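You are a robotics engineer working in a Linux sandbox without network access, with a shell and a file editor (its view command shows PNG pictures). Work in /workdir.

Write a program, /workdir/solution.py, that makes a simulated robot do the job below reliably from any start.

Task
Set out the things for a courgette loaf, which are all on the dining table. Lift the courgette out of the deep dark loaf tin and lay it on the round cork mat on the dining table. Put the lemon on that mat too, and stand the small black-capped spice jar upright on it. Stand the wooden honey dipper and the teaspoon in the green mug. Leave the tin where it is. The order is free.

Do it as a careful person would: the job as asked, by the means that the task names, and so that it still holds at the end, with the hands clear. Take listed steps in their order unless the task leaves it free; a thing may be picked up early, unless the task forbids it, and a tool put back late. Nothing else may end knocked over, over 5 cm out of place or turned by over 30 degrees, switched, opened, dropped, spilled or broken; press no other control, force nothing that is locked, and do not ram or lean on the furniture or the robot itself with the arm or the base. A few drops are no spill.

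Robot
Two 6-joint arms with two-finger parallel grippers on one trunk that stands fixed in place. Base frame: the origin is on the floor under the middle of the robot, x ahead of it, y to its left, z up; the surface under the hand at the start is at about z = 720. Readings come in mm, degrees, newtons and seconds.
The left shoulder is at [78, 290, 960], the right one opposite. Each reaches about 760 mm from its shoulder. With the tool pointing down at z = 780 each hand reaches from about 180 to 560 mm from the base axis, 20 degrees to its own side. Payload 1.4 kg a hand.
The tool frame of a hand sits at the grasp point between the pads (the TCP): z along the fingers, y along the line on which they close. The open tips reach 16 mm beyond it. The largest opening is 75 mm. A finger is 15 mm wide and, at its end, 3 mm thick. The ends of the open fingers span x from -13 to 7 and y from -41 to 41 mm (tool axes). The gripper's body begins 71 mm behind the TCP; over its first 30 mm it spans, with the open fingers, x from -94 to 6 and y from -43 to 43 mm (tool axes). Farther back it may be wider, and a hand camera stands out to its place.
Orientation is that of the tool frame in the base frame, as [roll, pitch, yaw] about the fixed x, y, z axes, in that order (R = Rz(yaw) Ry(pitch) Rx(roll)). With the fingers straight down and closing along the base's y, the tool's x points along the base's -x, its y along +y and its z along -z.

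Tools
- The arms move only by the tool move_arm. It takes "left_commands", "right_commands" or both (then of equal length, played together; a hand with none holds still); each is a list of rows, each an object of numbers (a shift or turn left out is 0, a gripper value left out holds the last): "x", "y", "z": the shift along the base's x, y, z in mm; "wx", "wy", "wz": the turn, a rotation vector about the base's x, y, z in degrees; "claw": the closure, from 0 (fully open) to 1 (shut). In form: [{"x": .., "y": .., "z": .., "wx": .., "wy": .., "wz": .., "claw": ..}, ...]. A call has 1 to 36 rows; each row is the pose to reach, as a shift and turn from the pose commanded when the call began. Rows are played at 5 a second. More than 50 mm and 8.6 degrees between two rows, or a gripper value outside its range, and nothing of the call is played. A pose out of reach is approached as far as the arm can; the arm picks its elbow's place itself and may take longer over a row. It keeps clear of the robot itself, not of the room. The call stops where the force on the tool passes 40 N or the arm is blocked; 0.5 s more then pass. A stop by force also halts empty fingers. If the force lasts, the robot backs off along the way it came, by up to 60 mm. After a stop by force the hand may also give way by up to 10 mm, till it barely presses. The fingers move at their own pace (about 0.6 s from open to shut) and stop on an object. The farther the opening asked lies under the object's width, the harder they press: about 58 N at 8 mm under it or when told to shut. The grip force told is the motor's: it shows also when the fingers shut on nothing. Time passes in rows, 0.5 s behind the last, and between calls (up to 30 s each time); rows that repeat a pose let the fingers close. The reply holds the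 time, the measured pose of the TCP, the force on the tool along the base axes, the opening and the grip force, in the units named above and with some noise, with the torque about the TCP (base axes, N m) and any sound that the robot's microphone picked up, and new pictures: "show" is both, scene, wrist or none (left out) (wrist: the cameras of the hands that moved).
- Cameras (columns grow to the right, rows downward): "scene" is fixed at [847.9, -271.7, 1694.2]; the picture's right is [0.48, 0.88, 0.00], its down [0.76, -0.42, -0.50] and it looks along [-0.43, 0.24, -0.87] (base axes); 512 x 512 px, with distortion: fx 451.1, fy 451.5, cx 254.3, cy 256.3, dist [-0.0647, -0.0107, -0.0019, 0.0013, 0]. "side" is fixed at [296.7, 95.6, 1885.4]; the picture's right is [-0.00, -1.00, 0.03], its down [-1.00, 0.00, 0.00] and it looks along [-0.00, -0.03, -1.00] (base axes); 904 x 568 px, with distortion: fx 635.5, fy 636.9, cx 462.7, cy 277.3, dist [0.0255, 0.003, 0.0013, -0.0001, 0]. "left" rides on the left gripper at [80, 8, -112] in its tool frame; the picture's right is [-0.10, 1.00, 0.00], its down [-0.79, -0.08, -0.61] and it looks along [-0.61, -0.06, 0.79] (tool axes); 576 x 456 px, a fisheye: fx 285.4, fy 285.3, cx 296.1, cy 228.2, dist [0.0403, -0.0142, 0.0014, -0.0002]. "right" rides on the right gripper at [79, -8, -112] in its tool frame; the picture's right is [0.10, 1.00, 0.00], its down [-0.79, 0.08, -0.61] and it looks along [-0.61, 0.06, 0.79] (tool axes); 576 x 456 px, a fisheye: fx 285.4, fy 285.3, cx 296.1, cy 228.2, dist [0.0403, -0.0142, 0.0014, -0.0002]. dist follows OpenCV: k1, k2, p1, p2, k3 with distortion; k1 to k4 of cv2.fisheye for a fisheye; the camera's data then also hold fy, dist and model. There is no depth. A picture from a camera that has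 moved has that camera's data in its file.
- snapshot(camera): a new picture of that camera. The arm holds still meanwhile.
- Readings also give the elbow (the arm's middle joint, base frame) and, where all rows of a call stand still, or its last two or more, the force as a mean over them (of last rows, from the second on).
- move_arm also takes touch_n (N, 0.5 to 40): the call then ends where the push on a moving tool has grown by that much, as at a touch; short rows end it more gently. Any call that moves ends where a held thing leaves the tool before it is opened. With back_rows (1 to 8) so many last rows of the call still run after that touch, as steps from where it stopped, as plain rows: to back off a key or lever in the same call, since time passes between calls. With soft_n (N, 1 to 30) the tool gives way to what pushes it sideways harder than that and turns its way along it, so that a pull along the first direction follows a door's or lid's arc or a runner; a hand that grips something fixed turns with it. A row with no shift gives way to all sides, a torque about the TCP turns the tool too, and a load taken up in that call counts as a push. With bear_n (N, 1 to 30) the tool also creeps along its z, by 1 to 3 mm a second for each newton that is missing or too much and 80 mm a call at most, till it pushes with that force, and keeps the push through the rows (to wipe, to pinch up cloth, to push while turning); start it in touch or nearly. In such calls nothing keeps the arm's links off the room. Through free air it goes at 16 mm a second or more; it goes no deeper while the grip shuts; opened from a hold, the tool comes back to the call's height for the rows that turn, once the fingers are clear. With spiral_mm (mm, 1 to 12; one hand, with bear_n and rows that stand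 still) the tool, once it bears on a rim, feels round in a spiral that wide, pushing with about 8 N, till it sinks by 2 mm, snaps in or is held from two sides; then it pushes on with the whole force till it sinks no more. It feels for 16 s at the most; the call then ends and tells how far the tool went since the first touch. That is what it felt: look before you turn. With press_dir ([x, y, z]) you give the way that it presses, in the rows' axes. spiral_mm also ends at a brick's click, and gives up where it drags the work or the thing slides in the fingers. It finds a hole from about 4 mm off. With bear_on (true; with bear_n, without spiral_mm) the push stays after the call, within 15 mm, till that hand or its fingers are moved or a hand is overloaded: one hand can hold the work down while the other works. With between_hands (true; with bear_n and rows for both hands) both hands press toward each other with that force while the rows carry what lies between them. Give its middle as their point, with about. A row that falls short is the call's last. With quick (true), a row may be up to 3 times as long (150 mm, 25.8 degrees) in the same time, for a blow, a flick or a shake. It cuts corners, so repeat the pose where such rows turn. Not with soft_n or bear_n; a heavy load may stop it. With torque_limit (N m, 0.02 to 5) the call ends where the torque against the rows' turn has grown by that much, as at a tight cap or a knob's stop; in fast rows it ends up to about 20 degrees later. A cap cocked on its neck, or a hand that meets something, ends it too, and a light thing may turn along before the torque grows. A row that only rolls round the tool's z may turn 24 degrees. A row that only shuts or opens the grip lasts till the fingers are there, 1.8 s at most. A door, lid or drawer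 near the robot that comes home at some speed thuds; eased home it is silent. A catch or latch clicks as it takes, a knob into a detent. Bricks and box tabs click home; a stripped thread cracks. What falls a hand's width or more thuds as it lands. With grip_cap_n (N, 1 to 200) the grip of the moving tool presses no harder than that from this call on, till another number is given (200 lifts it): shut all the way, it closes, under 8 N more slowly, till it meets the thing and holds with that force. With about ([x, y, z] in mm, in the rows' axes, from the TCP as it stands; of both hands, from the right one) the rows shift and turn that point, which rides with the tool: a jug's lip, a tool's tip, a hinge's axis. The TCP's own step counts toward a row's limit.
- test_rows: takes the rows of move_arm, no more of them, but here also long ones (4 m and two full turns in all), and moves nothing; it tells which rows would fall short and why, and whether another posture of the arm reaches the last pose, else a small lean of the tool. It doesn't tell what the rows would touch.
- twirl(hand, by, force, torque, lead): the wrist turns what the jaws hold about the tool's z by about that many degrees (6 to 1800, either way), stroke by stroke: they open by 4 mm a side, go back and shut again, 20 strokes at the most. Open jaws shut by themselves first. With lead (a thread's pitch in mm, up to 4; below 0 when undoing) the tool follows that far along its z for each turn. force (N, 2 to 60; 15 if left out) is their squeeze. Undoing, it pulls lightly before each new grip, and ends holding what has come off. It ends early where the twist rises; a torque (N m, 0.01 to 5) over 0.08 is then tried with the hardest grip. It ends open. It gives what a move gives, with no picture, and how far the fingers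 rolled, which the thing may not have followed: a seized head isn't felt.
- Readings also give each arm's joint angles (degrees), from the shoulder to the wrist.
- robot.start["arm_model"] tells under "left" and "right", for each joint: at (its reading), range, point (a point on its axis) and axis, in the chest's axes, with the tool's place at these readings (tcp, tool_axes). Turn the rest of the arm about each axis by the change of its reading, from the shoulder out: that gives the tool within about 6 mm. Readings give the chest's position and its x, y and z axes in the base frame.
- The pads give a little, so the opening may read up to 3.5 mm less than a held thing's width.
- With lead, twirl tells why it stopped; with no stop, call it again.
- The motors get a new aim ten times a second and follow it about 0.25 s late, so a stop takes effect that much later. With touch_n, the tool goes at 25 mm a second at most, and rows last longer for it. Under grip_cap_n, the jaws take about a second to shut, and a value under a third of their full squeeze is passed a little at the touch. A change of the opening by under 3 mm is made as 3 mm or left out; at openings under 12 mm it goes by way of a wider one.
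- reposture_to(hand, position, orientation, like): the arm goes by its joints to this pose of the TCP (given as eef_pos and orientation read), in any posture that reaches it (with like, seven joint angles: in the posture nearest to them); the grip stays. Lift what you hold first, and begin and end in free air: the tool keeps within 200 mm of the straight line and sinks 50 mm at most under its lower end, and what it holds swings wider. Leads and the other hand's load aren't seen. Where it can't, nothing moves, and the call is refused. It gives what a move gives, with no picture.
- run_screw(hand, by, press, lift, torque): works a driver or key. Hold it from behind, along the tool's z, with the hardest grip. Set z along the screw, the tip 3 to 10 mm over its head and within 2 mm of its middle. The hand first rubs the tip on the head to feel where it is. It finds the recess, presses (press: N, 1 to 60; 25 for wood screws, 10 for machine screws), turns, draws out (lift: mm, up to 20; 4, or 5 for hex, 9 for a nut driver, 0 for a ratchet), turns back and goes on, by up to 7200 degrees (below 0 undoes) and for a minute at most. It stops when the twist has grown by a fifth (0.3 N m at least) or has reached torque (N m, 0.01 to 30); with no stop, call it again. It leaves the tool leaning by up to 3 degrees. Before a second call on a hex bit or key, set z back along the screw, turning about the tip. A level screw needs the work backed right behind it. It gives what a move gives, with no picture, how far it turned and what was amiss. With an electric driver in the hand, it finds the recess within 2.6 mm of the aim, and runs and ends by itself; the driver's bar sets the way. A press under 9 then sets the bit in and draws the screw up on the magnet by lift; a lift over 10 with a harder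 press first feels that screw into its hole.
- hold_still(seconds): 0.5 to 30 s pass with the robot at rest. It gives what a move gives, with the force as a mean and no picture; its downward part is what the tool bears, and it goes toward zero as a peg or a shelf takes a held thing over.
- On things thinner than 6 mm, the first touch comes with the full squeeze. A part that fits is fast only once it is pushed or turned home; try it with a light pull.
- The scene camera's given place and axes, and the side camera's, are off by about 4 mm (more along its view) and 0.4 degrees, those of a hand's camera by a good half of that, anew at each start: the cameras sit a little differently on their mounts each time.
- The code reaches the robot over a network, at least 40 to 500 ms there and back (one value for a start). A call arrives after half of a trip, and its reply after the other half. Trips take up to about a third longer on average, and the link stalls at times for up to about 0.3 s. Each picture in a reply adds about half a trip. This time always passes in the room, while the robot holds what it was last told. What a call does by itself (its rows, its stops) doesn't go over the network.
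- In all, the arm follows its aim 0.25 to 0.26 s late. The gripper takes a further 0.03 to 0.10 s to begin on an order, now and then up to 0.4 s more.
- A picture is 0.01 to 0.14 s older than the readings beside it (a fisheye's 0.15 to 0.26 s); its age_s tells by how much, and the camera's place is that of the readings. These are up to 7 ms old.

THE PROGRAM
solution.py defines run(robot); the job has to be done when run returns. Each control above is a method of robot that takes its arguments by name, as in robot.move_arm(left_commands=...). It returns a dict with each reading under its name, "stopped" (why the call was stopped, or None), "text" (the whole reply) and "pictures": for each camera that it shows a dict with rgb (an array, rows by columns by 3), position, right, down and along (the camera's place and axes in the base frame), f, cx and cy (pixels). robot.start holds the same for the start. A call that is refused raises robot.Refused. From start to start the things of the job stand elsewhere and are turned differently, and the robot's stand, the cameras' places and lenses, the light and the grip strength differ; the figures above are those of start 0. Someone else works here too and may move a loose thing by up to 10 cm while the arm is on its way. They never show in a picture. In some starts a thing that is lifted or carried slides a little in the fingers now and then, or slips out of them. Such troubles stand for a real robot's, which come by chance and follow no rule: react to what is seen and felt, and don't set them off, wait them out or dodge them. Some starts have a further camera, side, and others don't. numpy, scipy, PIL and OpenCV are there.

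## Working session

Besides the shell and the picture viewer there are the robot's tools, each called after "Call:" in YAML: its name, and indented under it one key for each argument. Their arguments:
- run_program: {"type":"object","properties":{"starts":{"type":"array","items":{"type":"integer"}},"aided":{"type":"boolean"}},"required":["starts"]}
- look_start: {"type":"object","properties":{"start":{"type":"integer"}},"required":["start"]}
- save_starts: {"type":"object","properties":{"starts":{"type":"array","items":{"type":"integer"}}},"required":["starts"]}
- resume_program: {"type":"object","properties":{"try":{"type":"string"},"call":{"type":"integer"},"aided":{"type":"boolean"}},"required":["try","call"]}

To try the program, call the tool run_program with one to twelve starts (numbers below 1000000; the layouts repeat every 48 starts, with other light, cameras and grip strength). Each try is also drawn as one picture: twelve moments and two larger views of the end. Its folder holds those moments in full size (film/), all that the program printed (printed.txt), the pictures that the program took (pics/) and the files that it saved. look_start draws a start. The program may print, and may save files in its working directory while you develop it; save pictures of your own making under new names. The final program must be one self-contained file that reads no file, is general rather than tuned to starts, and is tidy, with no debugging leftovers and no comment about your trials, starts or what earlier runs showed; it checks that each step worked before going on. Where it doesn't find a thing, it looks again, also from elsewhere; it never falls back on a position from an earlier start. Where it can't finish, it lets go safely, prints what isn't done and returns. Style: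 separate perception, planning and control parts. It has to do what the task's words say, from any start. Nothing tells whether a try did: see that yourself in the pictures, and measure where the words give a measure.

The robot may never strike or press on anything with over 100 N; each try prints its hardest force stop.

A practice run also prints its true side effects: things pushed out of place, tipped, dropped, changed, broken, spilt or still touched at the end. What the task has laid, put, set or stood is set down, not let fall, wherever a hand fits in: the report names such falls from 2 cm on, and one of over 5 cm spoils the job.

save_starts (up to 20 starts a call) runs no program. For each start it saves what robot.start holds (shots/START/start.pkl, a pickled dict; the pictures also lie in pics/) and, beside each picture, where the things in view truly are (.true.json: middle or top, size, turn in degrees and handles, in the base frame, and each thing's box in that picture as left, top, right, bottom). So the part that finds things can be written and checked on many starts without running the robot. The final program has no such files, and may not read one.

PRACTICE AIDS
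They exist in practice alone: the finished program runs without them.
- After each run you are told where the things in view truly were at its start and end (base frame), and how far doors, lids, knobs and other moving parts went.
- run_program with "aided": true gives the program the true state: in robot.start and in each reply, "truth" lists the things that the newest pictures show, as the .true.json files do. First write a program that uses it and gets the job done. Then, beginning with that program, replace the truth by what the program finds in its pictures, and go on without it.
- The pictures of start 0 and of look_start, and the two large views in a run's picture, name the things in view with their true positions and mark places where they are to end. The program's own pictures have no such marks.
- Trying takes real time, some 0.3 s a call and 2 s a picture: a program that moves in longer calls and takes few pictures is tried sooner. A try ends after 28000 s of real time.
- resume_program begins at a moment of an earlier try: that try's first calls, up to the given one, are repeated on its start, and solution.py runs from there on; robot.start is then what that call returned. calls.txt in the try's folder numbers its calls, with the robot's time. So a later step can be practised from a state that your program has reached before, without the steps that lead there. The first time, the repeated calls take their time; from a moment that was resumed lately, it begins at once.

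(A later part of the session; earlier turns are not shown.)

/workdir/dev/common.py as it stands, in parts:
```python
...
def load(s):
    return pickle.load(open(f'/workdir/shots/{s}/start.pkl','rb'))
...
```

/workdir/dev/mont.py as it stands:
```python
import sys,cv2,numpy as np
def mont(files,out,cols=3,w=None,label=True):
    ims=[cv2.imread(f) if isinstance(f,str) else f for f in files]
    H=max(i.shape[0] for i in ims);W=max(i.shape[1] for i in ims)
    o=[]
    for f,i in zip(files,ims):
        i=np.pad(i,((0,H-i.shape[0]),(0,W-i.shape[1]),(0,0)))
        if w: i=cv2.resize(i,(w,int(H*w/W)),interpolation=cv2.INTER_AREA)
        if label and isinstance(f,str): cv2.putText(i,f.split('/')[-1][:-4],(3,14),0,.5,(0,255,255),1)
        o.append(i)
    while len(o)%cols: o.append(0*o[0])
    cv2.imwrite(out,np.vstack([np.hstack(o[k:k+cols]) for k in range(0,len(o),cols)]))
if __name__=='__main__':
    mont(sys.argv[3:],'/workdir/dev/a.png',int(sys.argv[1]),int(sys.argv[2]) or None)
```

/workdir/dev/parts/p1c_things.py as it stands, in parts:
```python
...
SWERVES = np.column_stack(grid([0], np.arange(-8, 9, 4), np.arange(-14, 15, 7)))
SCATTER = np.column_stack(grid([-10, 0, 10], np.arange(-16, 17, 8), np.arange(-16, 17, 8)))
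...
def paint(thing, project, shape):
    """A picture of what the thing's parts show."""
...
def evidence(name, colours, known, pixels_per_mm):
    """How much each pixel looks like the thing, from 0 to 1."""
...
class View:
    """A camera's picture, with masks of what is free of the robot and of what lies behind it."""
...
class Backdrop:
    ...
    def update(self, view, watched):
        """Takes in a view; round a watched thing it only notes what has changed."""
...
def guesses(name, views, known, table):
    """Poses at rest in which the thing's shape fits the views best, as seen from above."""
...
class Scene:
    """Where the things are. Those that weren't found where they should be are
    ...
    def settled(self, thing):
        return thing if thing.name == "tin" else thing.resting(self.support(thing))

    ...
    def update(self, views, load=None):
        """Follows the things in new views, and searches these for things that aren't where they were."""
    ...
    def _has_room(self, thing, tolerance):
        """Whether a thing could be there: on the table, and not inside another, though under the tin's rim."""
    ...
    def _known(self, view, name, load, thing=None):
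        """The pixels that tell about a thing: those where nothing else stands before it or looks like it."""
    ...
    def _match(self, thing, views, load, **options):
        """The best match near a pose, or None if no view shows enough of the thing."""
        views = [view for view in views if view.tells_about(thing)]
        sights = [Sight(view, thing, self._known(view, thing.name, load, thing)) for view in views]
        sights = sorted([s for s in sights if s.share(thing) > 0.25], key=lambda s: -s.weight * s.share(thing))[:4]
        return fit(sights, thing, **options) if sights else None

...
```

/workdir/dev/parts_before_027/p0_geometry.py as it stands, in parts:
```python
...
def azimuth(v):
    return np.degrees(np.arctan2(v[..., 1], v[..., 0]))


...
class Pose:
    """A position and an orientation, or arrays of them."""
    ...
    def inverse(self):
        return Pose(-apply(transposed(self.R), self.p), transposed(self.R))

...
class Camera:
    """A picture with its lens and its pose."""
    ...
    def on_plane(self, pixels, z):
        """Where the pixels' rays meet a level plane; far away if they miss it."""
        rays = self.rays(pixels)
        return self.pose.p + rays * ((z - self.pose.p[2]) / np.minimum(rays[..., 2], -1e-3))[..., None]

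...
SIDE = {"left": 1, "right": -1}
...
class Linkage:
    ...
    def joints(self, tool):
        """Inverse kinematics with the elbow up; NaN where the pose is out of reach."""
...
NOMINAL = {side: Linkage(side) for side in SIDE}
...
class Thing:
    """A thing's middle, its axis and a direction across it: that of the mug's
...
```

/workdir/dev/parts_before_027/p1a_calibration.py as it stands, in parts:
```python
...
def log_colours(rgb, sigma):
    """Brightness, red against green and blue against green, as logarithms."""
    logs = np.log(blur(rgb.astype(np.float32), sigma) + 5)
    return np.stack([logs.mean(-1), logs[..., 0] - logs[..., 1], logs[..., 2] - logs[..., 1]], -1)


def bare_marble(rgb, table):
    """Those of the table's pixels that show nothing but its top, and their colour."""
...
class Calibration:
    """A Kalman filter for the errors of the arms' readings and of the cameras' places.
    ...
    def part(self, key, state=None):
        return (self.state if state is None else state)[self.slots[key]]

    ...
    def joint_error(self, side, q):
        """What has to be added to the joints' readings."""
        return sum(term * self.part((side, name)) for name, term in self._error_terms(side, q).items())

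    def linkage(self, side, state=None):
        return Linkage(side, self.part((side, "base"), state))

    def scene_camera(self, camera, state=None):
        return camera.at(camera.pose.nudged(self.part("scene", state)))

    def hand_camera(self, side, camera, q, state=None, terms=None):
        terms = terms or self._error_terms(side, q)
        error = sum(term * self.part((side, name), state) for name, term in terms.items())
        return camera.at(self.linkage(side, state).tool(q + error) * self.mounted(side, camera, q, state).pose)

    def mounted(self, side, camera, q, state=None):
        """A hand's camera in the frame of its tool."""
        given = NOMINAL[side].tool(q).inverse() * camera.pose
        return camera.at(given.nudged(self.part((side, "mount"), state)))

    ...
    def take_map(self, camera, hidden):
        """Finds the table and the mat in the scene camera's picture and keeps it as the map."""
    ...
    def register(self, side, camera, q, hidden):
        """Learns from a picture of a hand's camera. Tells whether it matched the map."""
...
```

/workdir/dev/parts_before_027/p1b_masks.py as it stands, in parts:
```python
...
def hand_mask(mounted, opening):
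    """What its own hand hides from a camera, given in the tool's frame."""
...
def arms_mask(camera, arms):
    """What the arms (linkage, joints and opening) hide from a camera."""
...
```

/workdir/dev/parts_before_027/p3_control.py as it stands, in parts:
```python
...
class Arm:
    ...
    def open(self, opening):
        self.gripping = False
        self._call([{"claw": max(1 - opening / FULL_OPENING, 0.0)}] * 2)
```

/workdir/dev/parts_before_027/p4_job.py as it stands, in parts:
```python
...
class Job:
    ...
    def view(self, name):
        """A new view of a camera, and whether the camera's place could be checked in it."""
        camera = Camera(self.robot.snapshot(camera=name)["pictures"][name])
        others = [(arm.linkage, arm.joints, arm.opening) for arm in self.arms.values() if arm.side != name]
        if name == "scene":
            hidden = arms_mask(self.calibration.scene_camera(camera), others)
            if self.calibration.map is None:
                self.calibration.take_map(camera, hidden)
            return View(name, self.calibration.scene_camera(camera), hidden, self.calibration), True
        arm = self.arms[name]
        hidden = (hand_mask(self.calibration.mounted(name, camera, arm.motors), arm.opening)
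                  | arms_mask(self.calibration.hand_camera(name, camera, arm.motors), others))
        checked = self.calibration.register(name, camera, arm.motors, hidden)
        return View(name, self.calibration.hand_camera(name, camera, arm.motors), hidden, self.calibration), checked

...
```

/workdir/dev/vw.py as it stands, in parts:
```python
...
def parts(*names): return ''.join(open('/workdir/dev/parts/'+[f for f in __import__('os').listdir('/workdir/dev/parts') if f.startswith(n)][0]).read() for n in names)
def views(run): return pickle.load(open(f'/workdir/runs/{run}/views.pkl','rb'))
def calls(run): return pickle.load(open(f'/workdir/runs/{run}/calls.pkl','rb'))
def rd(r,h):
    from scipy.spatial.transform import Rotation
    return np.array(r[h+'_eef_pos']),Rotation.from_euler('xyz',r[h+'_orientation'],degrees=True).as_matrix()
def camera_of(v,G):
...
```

```bash
cd /workdir/dev; cat t74.py; cat t36.py; ls; cat ../runs/027_start1005/pics/142_left.json; grep -n "def \|^class " parts/p1a_calibration.py parts/p1b_masks.py; cut -c1-170 ../runs/028_start1005/log.txt | sed -n 40,100p
```

```text
# spoon search at layout 0
from data import *
exec(parts('p0','p1a','p1b','p1c_th'))
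cv2.setNumThreads(1)
class Cal:
    v=None
    def part(s,k): return s.v[k]
    def edge_room(s,xy): return s.v['table'][2]-length(xy-s.v['table'][:2])
def rebuild(V,idx,after):
    cal=Cal(); cal.v=V[after]; sc=Scene(cal); vs=[]
    for i in idx:
        v=V[i]; view=View(v['name'],v['cam'],v['hid'],cal); view.white=bare_marble(v['rgb'],view.marble)[1]; vs.append(view)
    sc.things={k:Thing(**t) for k,t in V[after]['things'].items()}; sc.doubted=set(V[after]['doubted'])
    return sc,vs
if __name__=='__main__':
  ims=[]
  for run,sets in (('016_start0',[(range(7),7),([12,13],14),([18,19],20),([30,31],32),([100,101],100)]),('016_start48',[(range(7),7),([12,13],14),([18,19],20),([30,31],32)])):
    V=labelled(run,globals())
    for idx,after in sets:
        sc,vs=rebuild(V,idx,after); true=V[0]['true']['spoon']
        known=[sc._known(view,'spoon',None) for view in vs]
        gs=guesses('spoon',vs,known,sc.calibration.part('table'))
        near=[g for g in gs if length(g.centre-true.centre)<40]
        m=sc._match(true,vs,None,starts=SCATTER)
        print(run,list(idx),'guesses',len(gs),[(g.centre[:2]-true.centre[:2],round(float(azimuth(g.axis)))) for g in near],*(() if m is None else ('q %.2f'%m.quality,m.shares*100,m.thing.centre-true.centre,'room',sc._has_room(m.thing,8))))
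        if m:
            s=m.sights[0]; im=s.camera.rgb[:,:,::-1].copy(); im[~s.known,0]=200; p=paint(m.thing,s.camera.project,im.shape)
            im=cv2.resize(im,(420,420),interpolation=cv2.INTER_NEAREST); cs,_=cv2.findContours(cv2.resize((p>0).astype(np.uint8),(420,420),interpolation=cv2.INTER_NEAREST),0,1); cv2.drawContours(im,cs,-1,(0,255,255),1); ims.append(im)
  mont(ims,'a.png',5,400)
from data import *
run=sys.argv[1]; V=views(run); idx=eval(sys.argv[2])
ims=[]
for i in idx:
    im=V[i]['rgb'][:,:,::-1].copy(); cv2.putText(im,f"{i} {V[i]['name']}",(3,18),0,.6,(0,255,255),2); ims.append(im)
mont(ims,'a.png',int(sys.argv[3]) if len(sys.argv)>3 else 4,int(sys.argv[4]) if len(sys.argv)>4 else 500)
a.png
all.txt
b.png
build.sh
cals.pkl
colours.pkl
common.py
data.py
e1.py
ed.py
ends.py
exp1.py
final_027.py
fit0.pkl
fit1.pkl
geo.py
inmug.py
load0.pkl
load1.pkl
loads.pkl
m_scene0.png
m_scene1.png
m_side0.png
m_side1.png
mont.py
mugs.pkl
mugs2.pkl
o1.txt
o2.txt
parts
parts_before_014
parts_before_016
parts_before_019
parts_before_022
parts_before_025
parts_before_027
parts_v1
probe1.py
probe2.py
probe3.py
probe4.py
probe_lib.py
reg.py
reg_004_start1.pkl
reg_005_start1.pkl
reg_006_start10.pkl
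reg_007_start1.pkl
reg_007_start10.pkl
reg_007_start3.pkl
rep0.pkl
rep1.pkl
t1.py
t10.py
t11.py
t2.py
t20.py
t21.py
t22.py
t23.py
t24.py
t25.py
t26.py
t3.py
t30.py
t31.py
t32.py
t33.py
t34.py
t35.py
t36.py
t37.py
t38.py
t39.py
t4.py
t40.py
t41.py
t42.py
t43.py
t44.py
t45.py
t46.py
t47.py
t48.py
t49.py
t5.py
t50.py
t51.py
t52.py
t53.py
t54.py
t55.py
t56.py
t57.py
t58.py
t59.py
t6.py
t60.py
t61.py
t62.py
t63.py
t64.py
t65.py
t66.py
t67.py
t68.py
t69.py
t7.py
t70.py
t71.py
t72.py
t73.py
t74.py
t75.py
t76.py
t77.py
t78.py
t79.py
t8.py
t80.py
t81.py
t82.py
t83.py
t84.py
t9.py
tb.py
tb2.py
tc.py
tp.py
tp_a.txt
tp_b.txt
vw.py
{"position": [502.6, 148.0, 1049.9], "right": [0.6913, -0.6994, 0.1819], "down": [-0.7224, -0.6624, 0.1984], "along": [-0.0183, -0.2685, -0.9631], "f": 285.4, "cx": 296.1, "cy": 228.2, "fy": 285.3, "dist": [0.0403, -0.0142, 0.0014, -0.0002], "model": "fisheye", "age_s": 0.2}parts/p1a_calibration.py:11:def blur(image, sigma):
parts/p1a_calibration.py:15:def grown(mask, pixels):
parts/p1a_calibration.py:21:def sample(image, pixels):
parts/p1a_calibration.py:28:def masked_blur(image, mask, sigma):
parts/p1a_calibration.py:33:def log_grey(rgb):
parts/p1a_calibration.py:37:def log_colours(rgb, sigma):
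parts/p1a_calibration.py:43:def bare_marble(rgb, table):
parts/p1a_calibration.py:55:def texture(grey, mask, sigma):
parts/p1a_calibration.py:61:def find_disc(camera, inside, radius, z):
parts/p1a_calibration.py:78:def find_mat_and_table(camera):
parts/p1a_calibration.py:90:class Calibration:
parts/p1a_calibration.py:102:    def __init__(self):
parts/p1a_calibration.py:113:    def part(self, key, state=None):
parts/p1a_calibration.py:116:    def _likeness(self, side, q):
parts/p1a_calibration.py:119:    def _error_terms(self, side, q):
parts/p1a_calibration.py:123:    def joint_error(self, side, q):
parts/p1a_calibration.py:127:    def linkage(self, side, state=None):
parts/p1a_calibration.py:130:    def scene_camera(self, camera, state=None):
parts/p1a_calibration.py:133:    def hand_camera(self, side, camera, q, state=None, terms=None):
parts/p1a_calibration.py:138:    def mounted(self, side, camera, q, state=None):
parts/p1a_calibration.py:143:    def edge_room(self, xy):
parts/p1a_calibration.py:147:    def ground(self, camera, state=None):
parts/p1a_calibration.py:160:    def take_map(self, camera, hidden):
parts/p1a_calibration.py:169:    def register(self, side, camera, q, hidden):
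parts/p1a_calibration.py:184:    def _rims(self, state, eye):
parts/p1a_calibration.py:193:    def _rim_cues(self, camera, state, hidden, reach):
parts/p1a_calibration.py:206:    def _patch_cues(self, camera, state, hidden, reach):
parts/p1a_calibration.py:234:    def _pixel_slopes(self, camera_for, state, slots, rims, patches):
parts/p1a_calibration.py:236:        def pixels(state):
parts/p1a_calibration.py:250:    def _modes(self, slopes):
parts/p1a_calibration.py:255:    def _search(self, rim_slopes, edges, patch_slopes, scores, reach):
parts/p1a_calibration.py:270:    def _filter(self, camera_for, hidden, parts):
parts/p1a_calibration.py:306:def peaks(scores, least):
parts/p1a_calibration.py:312:    def at(places):
parts/p1b_masks.py:3:def fill(mask, pixels, value=1):
parts/p1b_masks.py:9:def hand_mask(mounted, opening):
parts/p1b_masks.py:20:def arms_mask(camera, arms):
c70 v25   look right
c72 v25   miss [-2.5 -0.5 -1.6]
c73 v26   look right
c74 v26   miss [0.7 0.5 0.7]
c75 v26   no registration
c75 v27   look right
c76 v27   gripped 43.3 19.1
c78 v27   miss [1.9 1.2 0.9]
c80 v29   look right scene
c80 v29   load jar [-8.2 -0.  -3.6] [-75.3  -0.  -65.8] width 43.3 z 763.1 848.7
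c80 v29   place 768 [ 581.9 -160.6  768.5] [  0.   0. 100.]
c83 v31   look right scene
c83 v31   load jar [-8.2 -0.  -3.6] [-75.3  -0.  -65.8] width 43.3 z 769.9 855.2
c90 v31   landed None [3.1 2.4 0.6] [0.4, -0.2, -2.1]
c94 v33   look right scene
c95 v33 dipper left grasps 500 spots 6912 cost 0.6 hold [-43.1   0.2  11.5] axis [95.5 -0.  29.6] open 44.9
c97 v34   look left
c100 v34   miss [ 0.3 -0.   1.1]
c101 v35   look left
c102 v35   miss [ 0.2 -0.1  0.3]
c103 v36   look left
c105 v36   gripped 7.4 34.9
c107 v36   miss [ 1.3 -1.   0.5]
c109 v38   look left scene
c109 v38   load dipper [37.4  0.  20. ] [95.5 -0.  29.6] width 7.4 z 764.5 788.7
c109 v38   place 6912 [546.4 117.8 793.9] [-25.3  14.6 -95.6]
c113 v40   look left scene
c113 v40   load dipper [37.4  0.  20. ] [95.5 -0.  29.6] width 7.4 z 836.7 971.8
c113 v40   in hand  head moved [-1.2  0.   3.7]
c115 v40   miss [ 0.8 -0.2 -0.8]
c118 v42   look left scene
c118 v42   load dipper [36.9  0.  21.4] [94.4 -0.  32.9] width 7.4 z 785.6 921.8
c120 v42   stood [-4.   1.2  0.4] [3.6, -1.4, -1.2]
c123 v42   visit left [554.1 113.4 784.8]
c125 v44   in mug dipper [-43.5  37.6 -81.8]
c125 v44   look left scene
c125 v44 spoon left grasps 419 spots 6912 cost 3.0 hold [-34.    1.   11.8] axis [88.6 -0.  46.3] open 35.9
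c127 v45   look left
c128 v45   miss [ 0.4 -1.9  0. ]
c129 v46   look left
c130 v46   miss [ 0.4 -1.6 -0.8]
c131 v46   no registration
c131 v47   look left
c133 v47   gripped 7.0 27.2
c135 v47   miss [-1.1  1.3 -1.7]
c137 v49   look left scene
c137 v49   load spoon [20.8  0.  22.8] [88.6 -0.  46.3] width 7.0 z 767.1 788.5
c137 v49   place 6912 [544.6 109.3 795.9] [-17.4   0.  -98.5]
c140 v51   look left scene
c140 v51   load spoon [20.8  0.  22.8] [88.6 -0.  46.3] width 7.0 z 837.3 975.9
c140 v51   in hand  head moved [-3.4  0.   5.9]
c143 v51   miss [ 0.4 -0.1  0.1]
c146 v53   look left scene
c146 v53   load spoon [19.8  0.  24.5] [85.2 -0.  52.4] width 7.0 z 784.5 924.1
c148 v53   stood [-3.2  3.4  1.4] [-1.6, 1.2, -0.4]
c151 v53   visit left [555.7 123.8 784.8]
c153 v55   in mug spoon [-34.   42.8 -83.7]
c153 v55   look left scene
c155 v56   look scene
```

```bash
cd /workdir/dev; cat data.py; sed -n 90,183p parts/p1a_calibration.py; cat parts/p1b_masks.py; cat ../runs/028_start1005/pics/*_left.json | tail -c 100; ls ../runs/028_start1005/pics | tr '\n' ' '
```

```text
"""Labelled views for perception work."""
from vw import *
import glob,os
NAMES={'courgette':'courgette','round place mat':'mat','lemon':'lemon','jar of cinnamon':'jar','honey dipper':'dipper','stoneware mug':'mug','teaspoon':'spoon','loaf tin':'tin','orange':'orange'}
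RUNS=sorted([os.path.basename(d) for d in glob.glob('/workdir/runs/01[01]_*')],key=lambda d:int(d.split('start')[1]))
def labelled(run,G):
    """views with v['true'] = {name: Thing} for things at rest on a level surface, v['other'] = names held or in mug"""
    V=views(run); st,C=calls(run); known={NAMES[t['name']]:t for t in st['truth']}; mat0=np.array(known['mat']['centre'][:2])
    heading,standing,lying=G['heading'],G['standing'],G['lying']
    for v in V:
        known.update({NAMES[t['name']]:t for t in v['truth']}); shift=np.append(v['mat']-mat0,0)
        held=[a['load']['name'] for a in v['arms'].values() if a['load']]; v['true']={}; v['other']={}; v['listed']=[NAMES[t['name']] for t in v['truth']]; v['held']=held
        for n,t in known.items():
            c=np.array(t['centre'])+shift; z=720 if t['foot_top_z'][0]<722 else 724 if n=='courgette' and c[1]>-60 else 726
            if n in held or n in('spoon','dipper') and t['foot_top_z'][1]>770 or c[2]<700: v['other'][n]=(c,t)
            elif n=='mug': v['true'][n]=standing(n,c-19.5*heading(t['yaw']),t['yaw'])
            elif n in('mat','orange') or n=='jar' and t['tilt']<20: v['true'][n]=standing(n,c,0.0,z)
            else: v['true'][n]=lying(n,c,t['yaw'],z)
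        v['true'].setdefault('tin',lying('tin',v['true']['mat'].centre[:2]+[-140,340],-90.))
        v['true'].setdefault('orange',standing('orange',v['true']['tin'].centre[:2]+[330,-60]))
        v['cam']=camera_of(v,G); v['hid']=hidden_of(v)
    return V
class Calibration:
    """A Kalman filter for the errors of the arms' readings and of the cameras' places.

    The scene camera's picture serves as a map of the table top. Each picture
    of a hand's camera is matched to that map, by the pattern of the marble and
    the cork and by the rims of the table and the mat."""

    ARM_SPREADS = {"offset": [1.0, 1.2, 1.5, 3.5, 2.5, 2.5], "gain": [0.3] * 6,
                   "sag": [0.01, 0.1, 0.2, 0.6, 0.5, 0.4], "wander": [0.1, 0.1, 0.12, 0.25, 0.25, 0.3],
                   "base": [11, 9, 8, 0.5, 1.1, 0.2], "mount": [2.0, 2.0, 2.4, 0.22, 0.22, 0.22]}
    USUAL_JOINTS = np.array([0.0, 20.0, 100.0, 30.0, 0.0, 0.0])

    def __init__(self):
        spreads = {"scene": [4, 4, 6, 0.4, 0.4, 0.4], "table": [8, 8, 8], "mat": [6, 6]}
        spreads.update({(side, part): spread for side in SIDE for part, spread in self.ARM_SPREADS.items()})
        ends = np.cumsum([len(spread) for spread in spreads.values()])
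        self.slots = {key: np.arange(end - len(spread), end) for (key, spread), end in zip(spreads.items(), ends)}
        self.state = np.zeros(ends[-1])
        self.covariance = np.diag(np.concatenate(list(spreads.values())) ** 2)
        self.load = dict.fromkeys(SIDE, 0.0)
        self.last_joints = dict.fromkeys(SIDE, self.USUAL_JOINTS)
        self.map = None

    def part(self, key, state=None):
        return (self.state if state is None else state)[self.slots[key]]

    def _likeness(self, side, q):
        return np.exp(-(length(q - self.last_joints[side]) / 40) ** 2)

    def _error_terms(self, side, q):
        return {"offset": 1.0, "gain": (q - self.USUAL_JOINTS) / 50, "wander": self._likeness(side, q),
                "sag": NOMINAL[side].torques(q, self.load[side])}

    def joint_error(self, side, q):
        """What has to be added to the joints' readings."""
        return sum(term * self.part((side, name)) for name, term in self._error_terms(side, q).items())

    def linkage(self, side, state=None):
        return Linkage(side, self.part((side, "base"), state))

    def scene_camera(self, camera, state=None):
        return camera.at(camera.pose.nudged(self.part("scene", state)))

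    def hand_camera(self, side, camera, q, state=None, terms=None):
        terms = terms or self._error_terms(side, q)
        error = sum(term * self.part((side, name), state) for name, term in terms.items())
        return camera.at(self.linkage(side, state).tool(q + error) * self.mounted(side, camera, q, state).pose)

    def mounted(self, side, camera, q, state=None):
        """A hand's camera in the frame of its tool."""
        given = NOMINAL[side].tool(q).inverse() * camera.pose
        return camera.at(given.nudged(self.part((side, "mount"), state)))

    def edge_room(self, xy):
        table = self.part("table")
        return table[2] - length(xy - table[:2])

    def ground(self, camera, state=None):
        """For each pixel, the point of the table or the mat behind it, and masks of these two."""
        pixels = camera.pixels()
        rays = camera.rays(pixels)
        step = rays / np.minimum(rays[..., 2:], -1e-3)
        points, cork = (camera.pose.p + step * (z - camera.pose.p[2]) for z in (TABLE_Z, MAT_Z))
        from_mat = length(cork[..., :2] - self.part("mat", state))
        seen = camera.shows(pixels) & (rays[..., 2] < -0.25) & ~behind_beam(camera.pose.p, points)
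        mat = seen & (from_mat < MAT_RADIUS - 20)
        table = seen & (from_mat > MAT_RADIUS + 8) & (self.edge_room(points[..., :2]) > 10)
        points[mat] = cork[mat]
        return points, table, mat

    def take_map(self, camera, hidden):
        """Finds the table and the mat in the scene camera's picture and keeps it as the map."""
        mat, table = find_mat_and_table(camera)
        self.state[self.slots["table"]] = [*table, TABLE_RADIUS]
        self.state[self.slots["mat"]] = mat
        self._filter(lambda state: self.scene_camera(camera, state), hidden, ["scene"])
        _, table, mat = self.ground(self.scene_camera(camera))
        self.map = camera, log_grey(camera.rgb), (bare_marble(camera.rgb, table & ~hidden)[0] | mat) & ~hidden

    def register(self, side, camera, q, hidden):
        """Learns from a picture of a hand's camera. Tells whether it matched the map."""
        wander, kept = self.slots[side, "wander"], 0.9 * self._likeness(side, q)
        self.state[wander] *= kept
        self.covariance[wander] *= kept
        self.covariance[:, wander] *= kept
        self.covariance[wander, wander] += (1 - kept ** 2) * np.square(self.ARM_SPREADS["wander"])
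        self.last_joints[side] = q
        terms = self._error_terms(side, q)
        scale = np.clip((camera.pose.p[2] - TABLE_Z) / 330, 0.4, 1)
        camera = camera.reduced(scale)
        hidden = cv2.resize(hidden.astype(np.float32), None, fx=scale, fy=scale, interpolation=cv2.INTER_AREA) > 0
        return self._filter(lambda state: self.hand_camera(side, camera, q, state, terms), hidden,
                            ["scene"] + [(side, part) for part in self.ARM_SPREADS])



def fill(mask, pixels, value=1):
    """Fills the convex hull of the pixels."""
    corners = np.rint(np.clip(pixels, -2000, 2000) * 16).astype(np.int32).reshape(-1, 2)
    cv2.fillConvexPoly(mask, cv2.convexHull(corners), value, cv2.LINE_8, 4)


def hand_mask(mounted, opening):
    """What its own hand hides from a camera, given in the tool's frame."""
    mask = np.zeros(mounted.rgb.shape[:2], np.uint8)
    for sign in (-1, 1):
        sections = mounted.project(finger_corners(opening, sign))
        for pair in zip(sections, sections[1:]):
            fill(mask, np.array(pair))
    mask[int(mounted.project(np.array([6.0, 0.0, -56.0]))[1]):] = 1
    return grown(mask, 4)


def arms_mask(camera, arms):
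    """What the arms (linkage, joints and opening) hide from a camera."""
    mask = np.zeros(camera.rgb.shape[:2], np.uint8)
    for linkage, q, opening in arms:
        elbow, wrist, tool = linkage.frames(q)
        centres, radii = linkage.balls(q)
        links = np.vstack([np.linspace(linkage.base.p, elbow, 6), np.linspace(elbow, wrist.p, 6)])
        centres, radii = np.vstack([centres, links]), np.append(radii, [55.0] * len(links))
        sizes = camera.focal[0] * radii / np.maximum((centres - camera.pose.p) @ camera.pose.R[:, 2], 60)
        for pixel, size in zip(np.clip(camera.project(centres), -2000, 2000), sizes):
            cv2.circle(mask, (round(pixel[0]), round(pixel[1])), int(size) + 2, 1, -1)
        for sign in (-1, 1):
            fill(mask, camera.project(tool.place(finger_corners(opening, sign).reshape(-1, 3))))
    return grown(mask, 1)
 228.2, "fy": 285.3, "dist": [0.0403, -0.0142, 0.0014, -0.0002], "model": "fisheye", "age_s": 0.208}000_left.json 000_left.png 000_right.json 000_right.png 000_scene.json 000_scene.png 000_side.json 000_side.png 004_scene.json 004_scene.png 006_left.json 006_left.png 009_left.json 009_left.png 011_left.json 011_left.png 015_right.json 015_right.png 018_right.json 018_right.png 020_right.json 020_right.png 023_right.json 023_right.png 029_right.json 029_right.png 033_right.json 033_right.png 039_right.json 039_right.png 040_scene.json 040_scene.png 043_right.json 043_right.png 044_scene.json 044_scene.png 055_right.json 055_right.png 056_scene.json 056_scene.png 058_right.json 058_right.png 061_right.json 061_right.png 064_right.json 064_right.png 068_right.json 068_right.png 069_scene.json 069_scene.png 071_right.json 071_right.png 072_scene.json 072_scene.png 084_right.json 084_right.png 085_scene.json 085_scene.png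 087_right.json 087_right.png 091_right.json 091_right.png 093_right.json 093_right.png 098_right.json 098_right.png 099_scene.json 099_scene.png 101_right.json 101_right.png 102_scene.json 102_scene.png 113_right.json 113_right.png 114_scene.json 114_scene.png 117_left.json 117_left.png 122_left.json 122_left.png 124_left.json 124_left.png 130_left.json 130_left.png 131_scene.json 131_scene.png 134_left.json 134_left.png 135_scene.json 135_scene.png 139_left.json 139_left.png 140_scene.json 140_scene.png 147_left.json 147_left.png 148_scene.json 148_scene.png 150_left.json 150_left.png 152_left.json 152_left.png 154_left.json 154_left.png 160_left.json 160_left.png 161_scene.json 161_scene.png 163_left.json 163_left.png 164_scene.json 164_scene.png 169_left.json 169_left.png 170_scene.json 170_scene.png 176_left.json 176_left.png 177_scene.json 177_scene.png 179_scene.json 179_scene.png 
```

```bash
cd /workdir/dev; cat vw.py; cat > t85.py <<'EOF'
# replay of the look after the dipper's release in a try without a log
from data import *
import json
exec(parts('p0','p1a','p1b','p1c_th'))
np.set_printoptions(precision=1,suppress=True,linewidth=200)
D='/workdir/runs/027_start1005/pics/'
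st,C=calls('028_start1005'); V=views('028_start1005')
def pic(n):
    p=json.load(open(D+n+'.json')); p['rgb']=cv2.imread(D+n+'.png')[:,:,::-1].copy(); return Camera(p)
mount={}
for k,a,r in C:
    if k=='snapshot' and a['camera'] in SIDE:
        s=a['camera']; p=dict(r['pictures'][s],rgb=np.zeros((2,2,3))); 
        tool=Pose(np.array(r[s+'_eef_pos']),Rotation.from_euler('xyz',r[s+'_orientation'],degrees=True).as_matrix())
        mount[s]=tool.inverse()*Camera(p).pose
cal=Calibration()
Q={'left':np.array([60.0,-5,95,80,0,0]),'right':np.array([-60.0,-5,95,80,0,0])}
def view(n,opening=75.):
    name=n.split('_')[1]; cam=pic(n)
    if name!='scene': Q[name]=NOMINAL[name].joints(cam.pose*mount[name].inverse())
    others=[(cal.linkage(s),Q[s]+cal.joint_error(s,Q[s]),75.) for s in SIDE if s!=name]
    if name=='scene':
        h=arms_mask(cal.scene_camera(cam),others)
        if cal.map is None: cal.take_map(cam,h)
        return View(name,cal.scene_camera(cam),h,cal)
    h=hand_mask(cal.mounted(name,cam,Q[name]),opening)|arms_mask(cal.hand_camera(name,cam,Q[name]),others)
    ok=cal.register(name,cam,Q[name],h)
    return View(name,cal.hand_camera(name,cam,Q[name]),h,cal)
names=sorted(f[:-4] for f in os.listdir(D) if f.endswith('png') and not f.startswith('000'))
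sc=Scene(cal); sc.update([view(n) for n in names[:7]])
Q['right']=np.array([-60.0,-5,95,80,0,0])
sc.things={k:Thing(**t) for k,t in V[43]['things'].items()}; sc.doubted=set(V[43]['doubted']); sc.unseen=set(V[43]['unseen'])
print(sc.doubted,sc.unseen)
def report(vs,name):
    known=[sc._known(v,name,None) for v in vs]
    things=[sc.settled(t) for t in guesses(name,vs,known,cal.part('table'))]; ims=[]
    for t in things:
        m=sc._match(t,vs,None,starts=SWERVES,steps=(5.,))
        if not m: continue
        m=sc._match(sc.settled(m.thing),vs,None,starts=SCATTER)
        if not m: continue
        print(m.thing.centre,round(float(azimuth(m.thing.axis))),'merit %.2f q %.2f'%(m.merit,m.quality),m.shares*100,sc._has_room(m.thing,8))
        if m.quality>.4:
          for s in m.sights:
            im=s.camera.rgb[:,:,::-1].copy(); im[~s.known,0]=200; p=paint(m.thing,s.camera.project,im.shape)
            im=cv2.resize(im,(420,420),interpolation=cv2.INTER_NEAREST); cs,_=cv2.findContours(cv2.resize((p>0).astype(np.uint8),(420,420),interpolation=cv2.INTER_NEAREST),0,1); cv2.drawContours(im,cs,-1,(0,255,255),1); cv2.putText(im,'%.2f'%m.quality,(3,20),0,.7,(0,0,255),2); ims.append(im)
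    return ims
if __name__=='__main__':
    for n in ('115_left','118_left'): view(n,40.)
    vs=[view('142_left'),view('143_scene')]
    for v in vs: v.white=bare_marble(v.camera.rgb,v.marble&(sum(v.parts(t) for t in sc.things.values() if t.name!='mat')==0))[1]
    ims=report(vs,'dipper')
    if ims: mont(ims,'a.png',4,420)
EOF
python3 t85.py
```

```text
import pickle,numpy as np,cv2,sys,time
from mont import mont
np.set_printoptions(precision=1,suppress=True,linewidth=200)
def parts(*names): return ''.join(open('/workdir/dev/parts/'+[f for f in __import__('os').listdir('/workdir/dev/parts') if f.startswith(n)][0]).read() for n in names)
def views(run): return pickle.load(open(f'/workdir/runs/{run}/views.pkl','rb'))
def calls(run): return pickle.load(open(f'/workdir/runs/{run}/calls.pkl','rb'))
def rd(r,h):
    from scipy.spatial.transform import Rotation
    return np.array(r[h+'_eef_pos']),Rotation.from_euler('xyz',r[h+'_orientation'],degrees=True).as_matrix()
def camera_of(v,G):
    c=G['Camera'].__new__(G['Camera']); c.rgb=v['rgb']; c.pose=G['Pose'](v['p'],v['R']); c.focal,c.middle,c.dist,c.fisheye=v['focal'],v['middle'],v['dist'],v['fisheye']; return c
def hidden_of(v): return np.unpackbits(v['hidden'])[:v['rgb'][...,0].size].reshape(v['rgb'].shape[:2])>0
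def crop(v,px,r,size):
    im=np.pad(v['rgb'][:,:,::-1],((r,r),(r,r),(0,0))); x,y=np.clip(np.rint(px).astype(int),0,np.array(v['rgb'].shape[1::-1])-1)
    return cv2.resize(im[y:y+2*r,x:x+2*r],(size,size),interpolation=cv2.INTER_CUBIC)Traceback (most recent call last):
  File "/workdir/dev/t85.py", line 14, in <module>
    tool=Pose(np.array(r[s+'_eef_pos']),Rotation.from_euler('xyz',r[s+'_orientation'],degrees=True).as_matrix())
                       ~^^^^^^^^^^^^^^
KeyError: 'left_eef_pos'
```

```bash
cd /workdir/dev; python3 - <<'EOF'
s=open('t85.py').read()
a=s.index("for k,a,r in C:"); b=s.index("cal=Calibration()")
s=s[:a]+"""for s in SIDE:
    tool=Pose(*rd(st,s)); mount[s]=tool.inverse()*Camera(st['pictures'][s]).pose
"""+s[b:]
open('t85.py','w').write(s)
EOF
python3 t85.py
```

```text
{'dipper'} {'dipper'}
[ 458.2 -151.8  734.5] -35 merit 0.11 q 0.30 [84.3] True
[772.4   8.5 728.5] 107 merit 0.05 q 0.06 [99.8 38.5] True
[ 542.  -268.2  734.5] -173 merit 0.11 q 0.36 [69.8] True
```

```bash
cd /workdir/dev; cat > t86.py <<'EOF'
from t85 import *
for n in ('115_left','118_left'): view(n,40.)
vs=[view('142_left'),view('143_scene')]
for v in vs: v.white=bare_marble(v.camera.rgb,v.marble&(sum(v.parts(t) for t in sc.things.values() if t.name!='mat')==0))[1]
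print({k:(t.centre,) for k,t in sc.things.items()})
v=view('149_left',5.); t=cal.linkage('left').tool(Q['left']+cal.joint_error('left',Q['left'])); print(t.p,t.R[:,2],t.R[:,0])
for n in names:
    if 149<int(n[:3])<170 and 'scene' not in n:
        c=pic(n); print(n,c.on_plane(np.array([296,150.]),720))
ims=[]
for v in vs:
    k=sc._known(v,'dipper',None); e=evidence('dipper',log_colours(v.camera.rgb,.8)-v.white,k,1)
    ims+= [v.camera.rgb[:,:,::-1].copy(),np.dstack([e*255*k,e*255*k,np.where(k,e*255,90)]).astype(np.uint8)]
mont(ims,'a.png',2,800)
EOF
python3 t86.py; ls ../runs/027_start1005/pics | grep png | sed -n 85,200p | tr '\n' ' '
```

```text
{'dipper'} {'dipper'}
{'mat': (array([ 510. , -232.6,  723. ]),), 'tin': (array([365.9, 107.1, 755. ]),), 'mug': (array([540.3, 121.3, 764. ]),), 'orange': (array([701.1,  47.4, 755. ]),), 'spoon': (array([229.8,  91.8, 726.7]),), 'courgette': (array([ 511.3, -297.6,  749.5]),), 'lemon': (array([ 439.9, -183.3,  754.8]),), 'jar': (array([ 587.8, -158. ,  768.5]),), 'dipper': (array([554.1, 113.4, 784.8]),)}
[ 379.4 -247.5  788.8] [ 0.7 -0.5 -0.6] [0.8 0.3 0.6]
155_right [ 500.8 -277.2  720. ]
158_right [ 510.3 -301.9  720. ]
163_right [ 498.9 -269.3  720. ]
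167_left [537.1 264.7 720. ]
224_left.png 225_scene.png 227_left.png 229_left.png 232_left.png 238_left.png 239_scene.png 241_left.png 242_scene.png 246_left.png 247_scene.png 252_left.png 253_scene.png 255_left.png 256_scene.png 258_scene.png 261_left.png 263_left.png 265_left.png 275_right.png 276_scene.png 278_right.png 279_scene.png 281_scene.png 283_right.png 286_right.png 287_scene.png 289_right.png 290_scene.png 292_scene.png 294_right.png 295_scene.png 298_left.png 299_scene.png 301_left.png 302_scene.png 304_left.png 305_scene.png 309_left.png 311_left.png 314_left.png 324_right.png 325_scene.png 327_right.png 328_scene.png 330_scene.png 332_right.png 333_scene.png 336_left.png 337_scene.png 339_left.png 340_scene.png 342_left.png 343_scene.png 346_right.png 347_scene.png 351_left.png 352_scene.png 356_right.png 357_scene.png 360_left.png 361_scene.png 363_left.png 364_scene.png 368_right.png 369_scene.png 371_right.png 372_scene.png 374_right.png 375_scene.png 378_left.png 379_scene.png 381_scene.png 383_right.png 384_scene.png 386_right.png 387_scene.png 389_scene.png 391_right.png 392_scene.png 395_left.png 396_scene.png 399_right.png 402_right.png 403_scene.png 405_right.png 406_scene.png 408_scene.png 410_right.png 411_scene.png 414_left.png 415_scene.png 417_left.png 418_scene.png 420_left.png 421_scene.png 424_right.png 425_scene.png 428_left.png 429_scene.png 432_right.png 433_scene.png 436_left.png 437_scene.png 439_left.png 440_scene.png 444_right.png 445_scene.png 447_right.png 448_scene.png 450_right.png 451_scene.png 454_left.png 455_scene.png 457_scene.png 
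```

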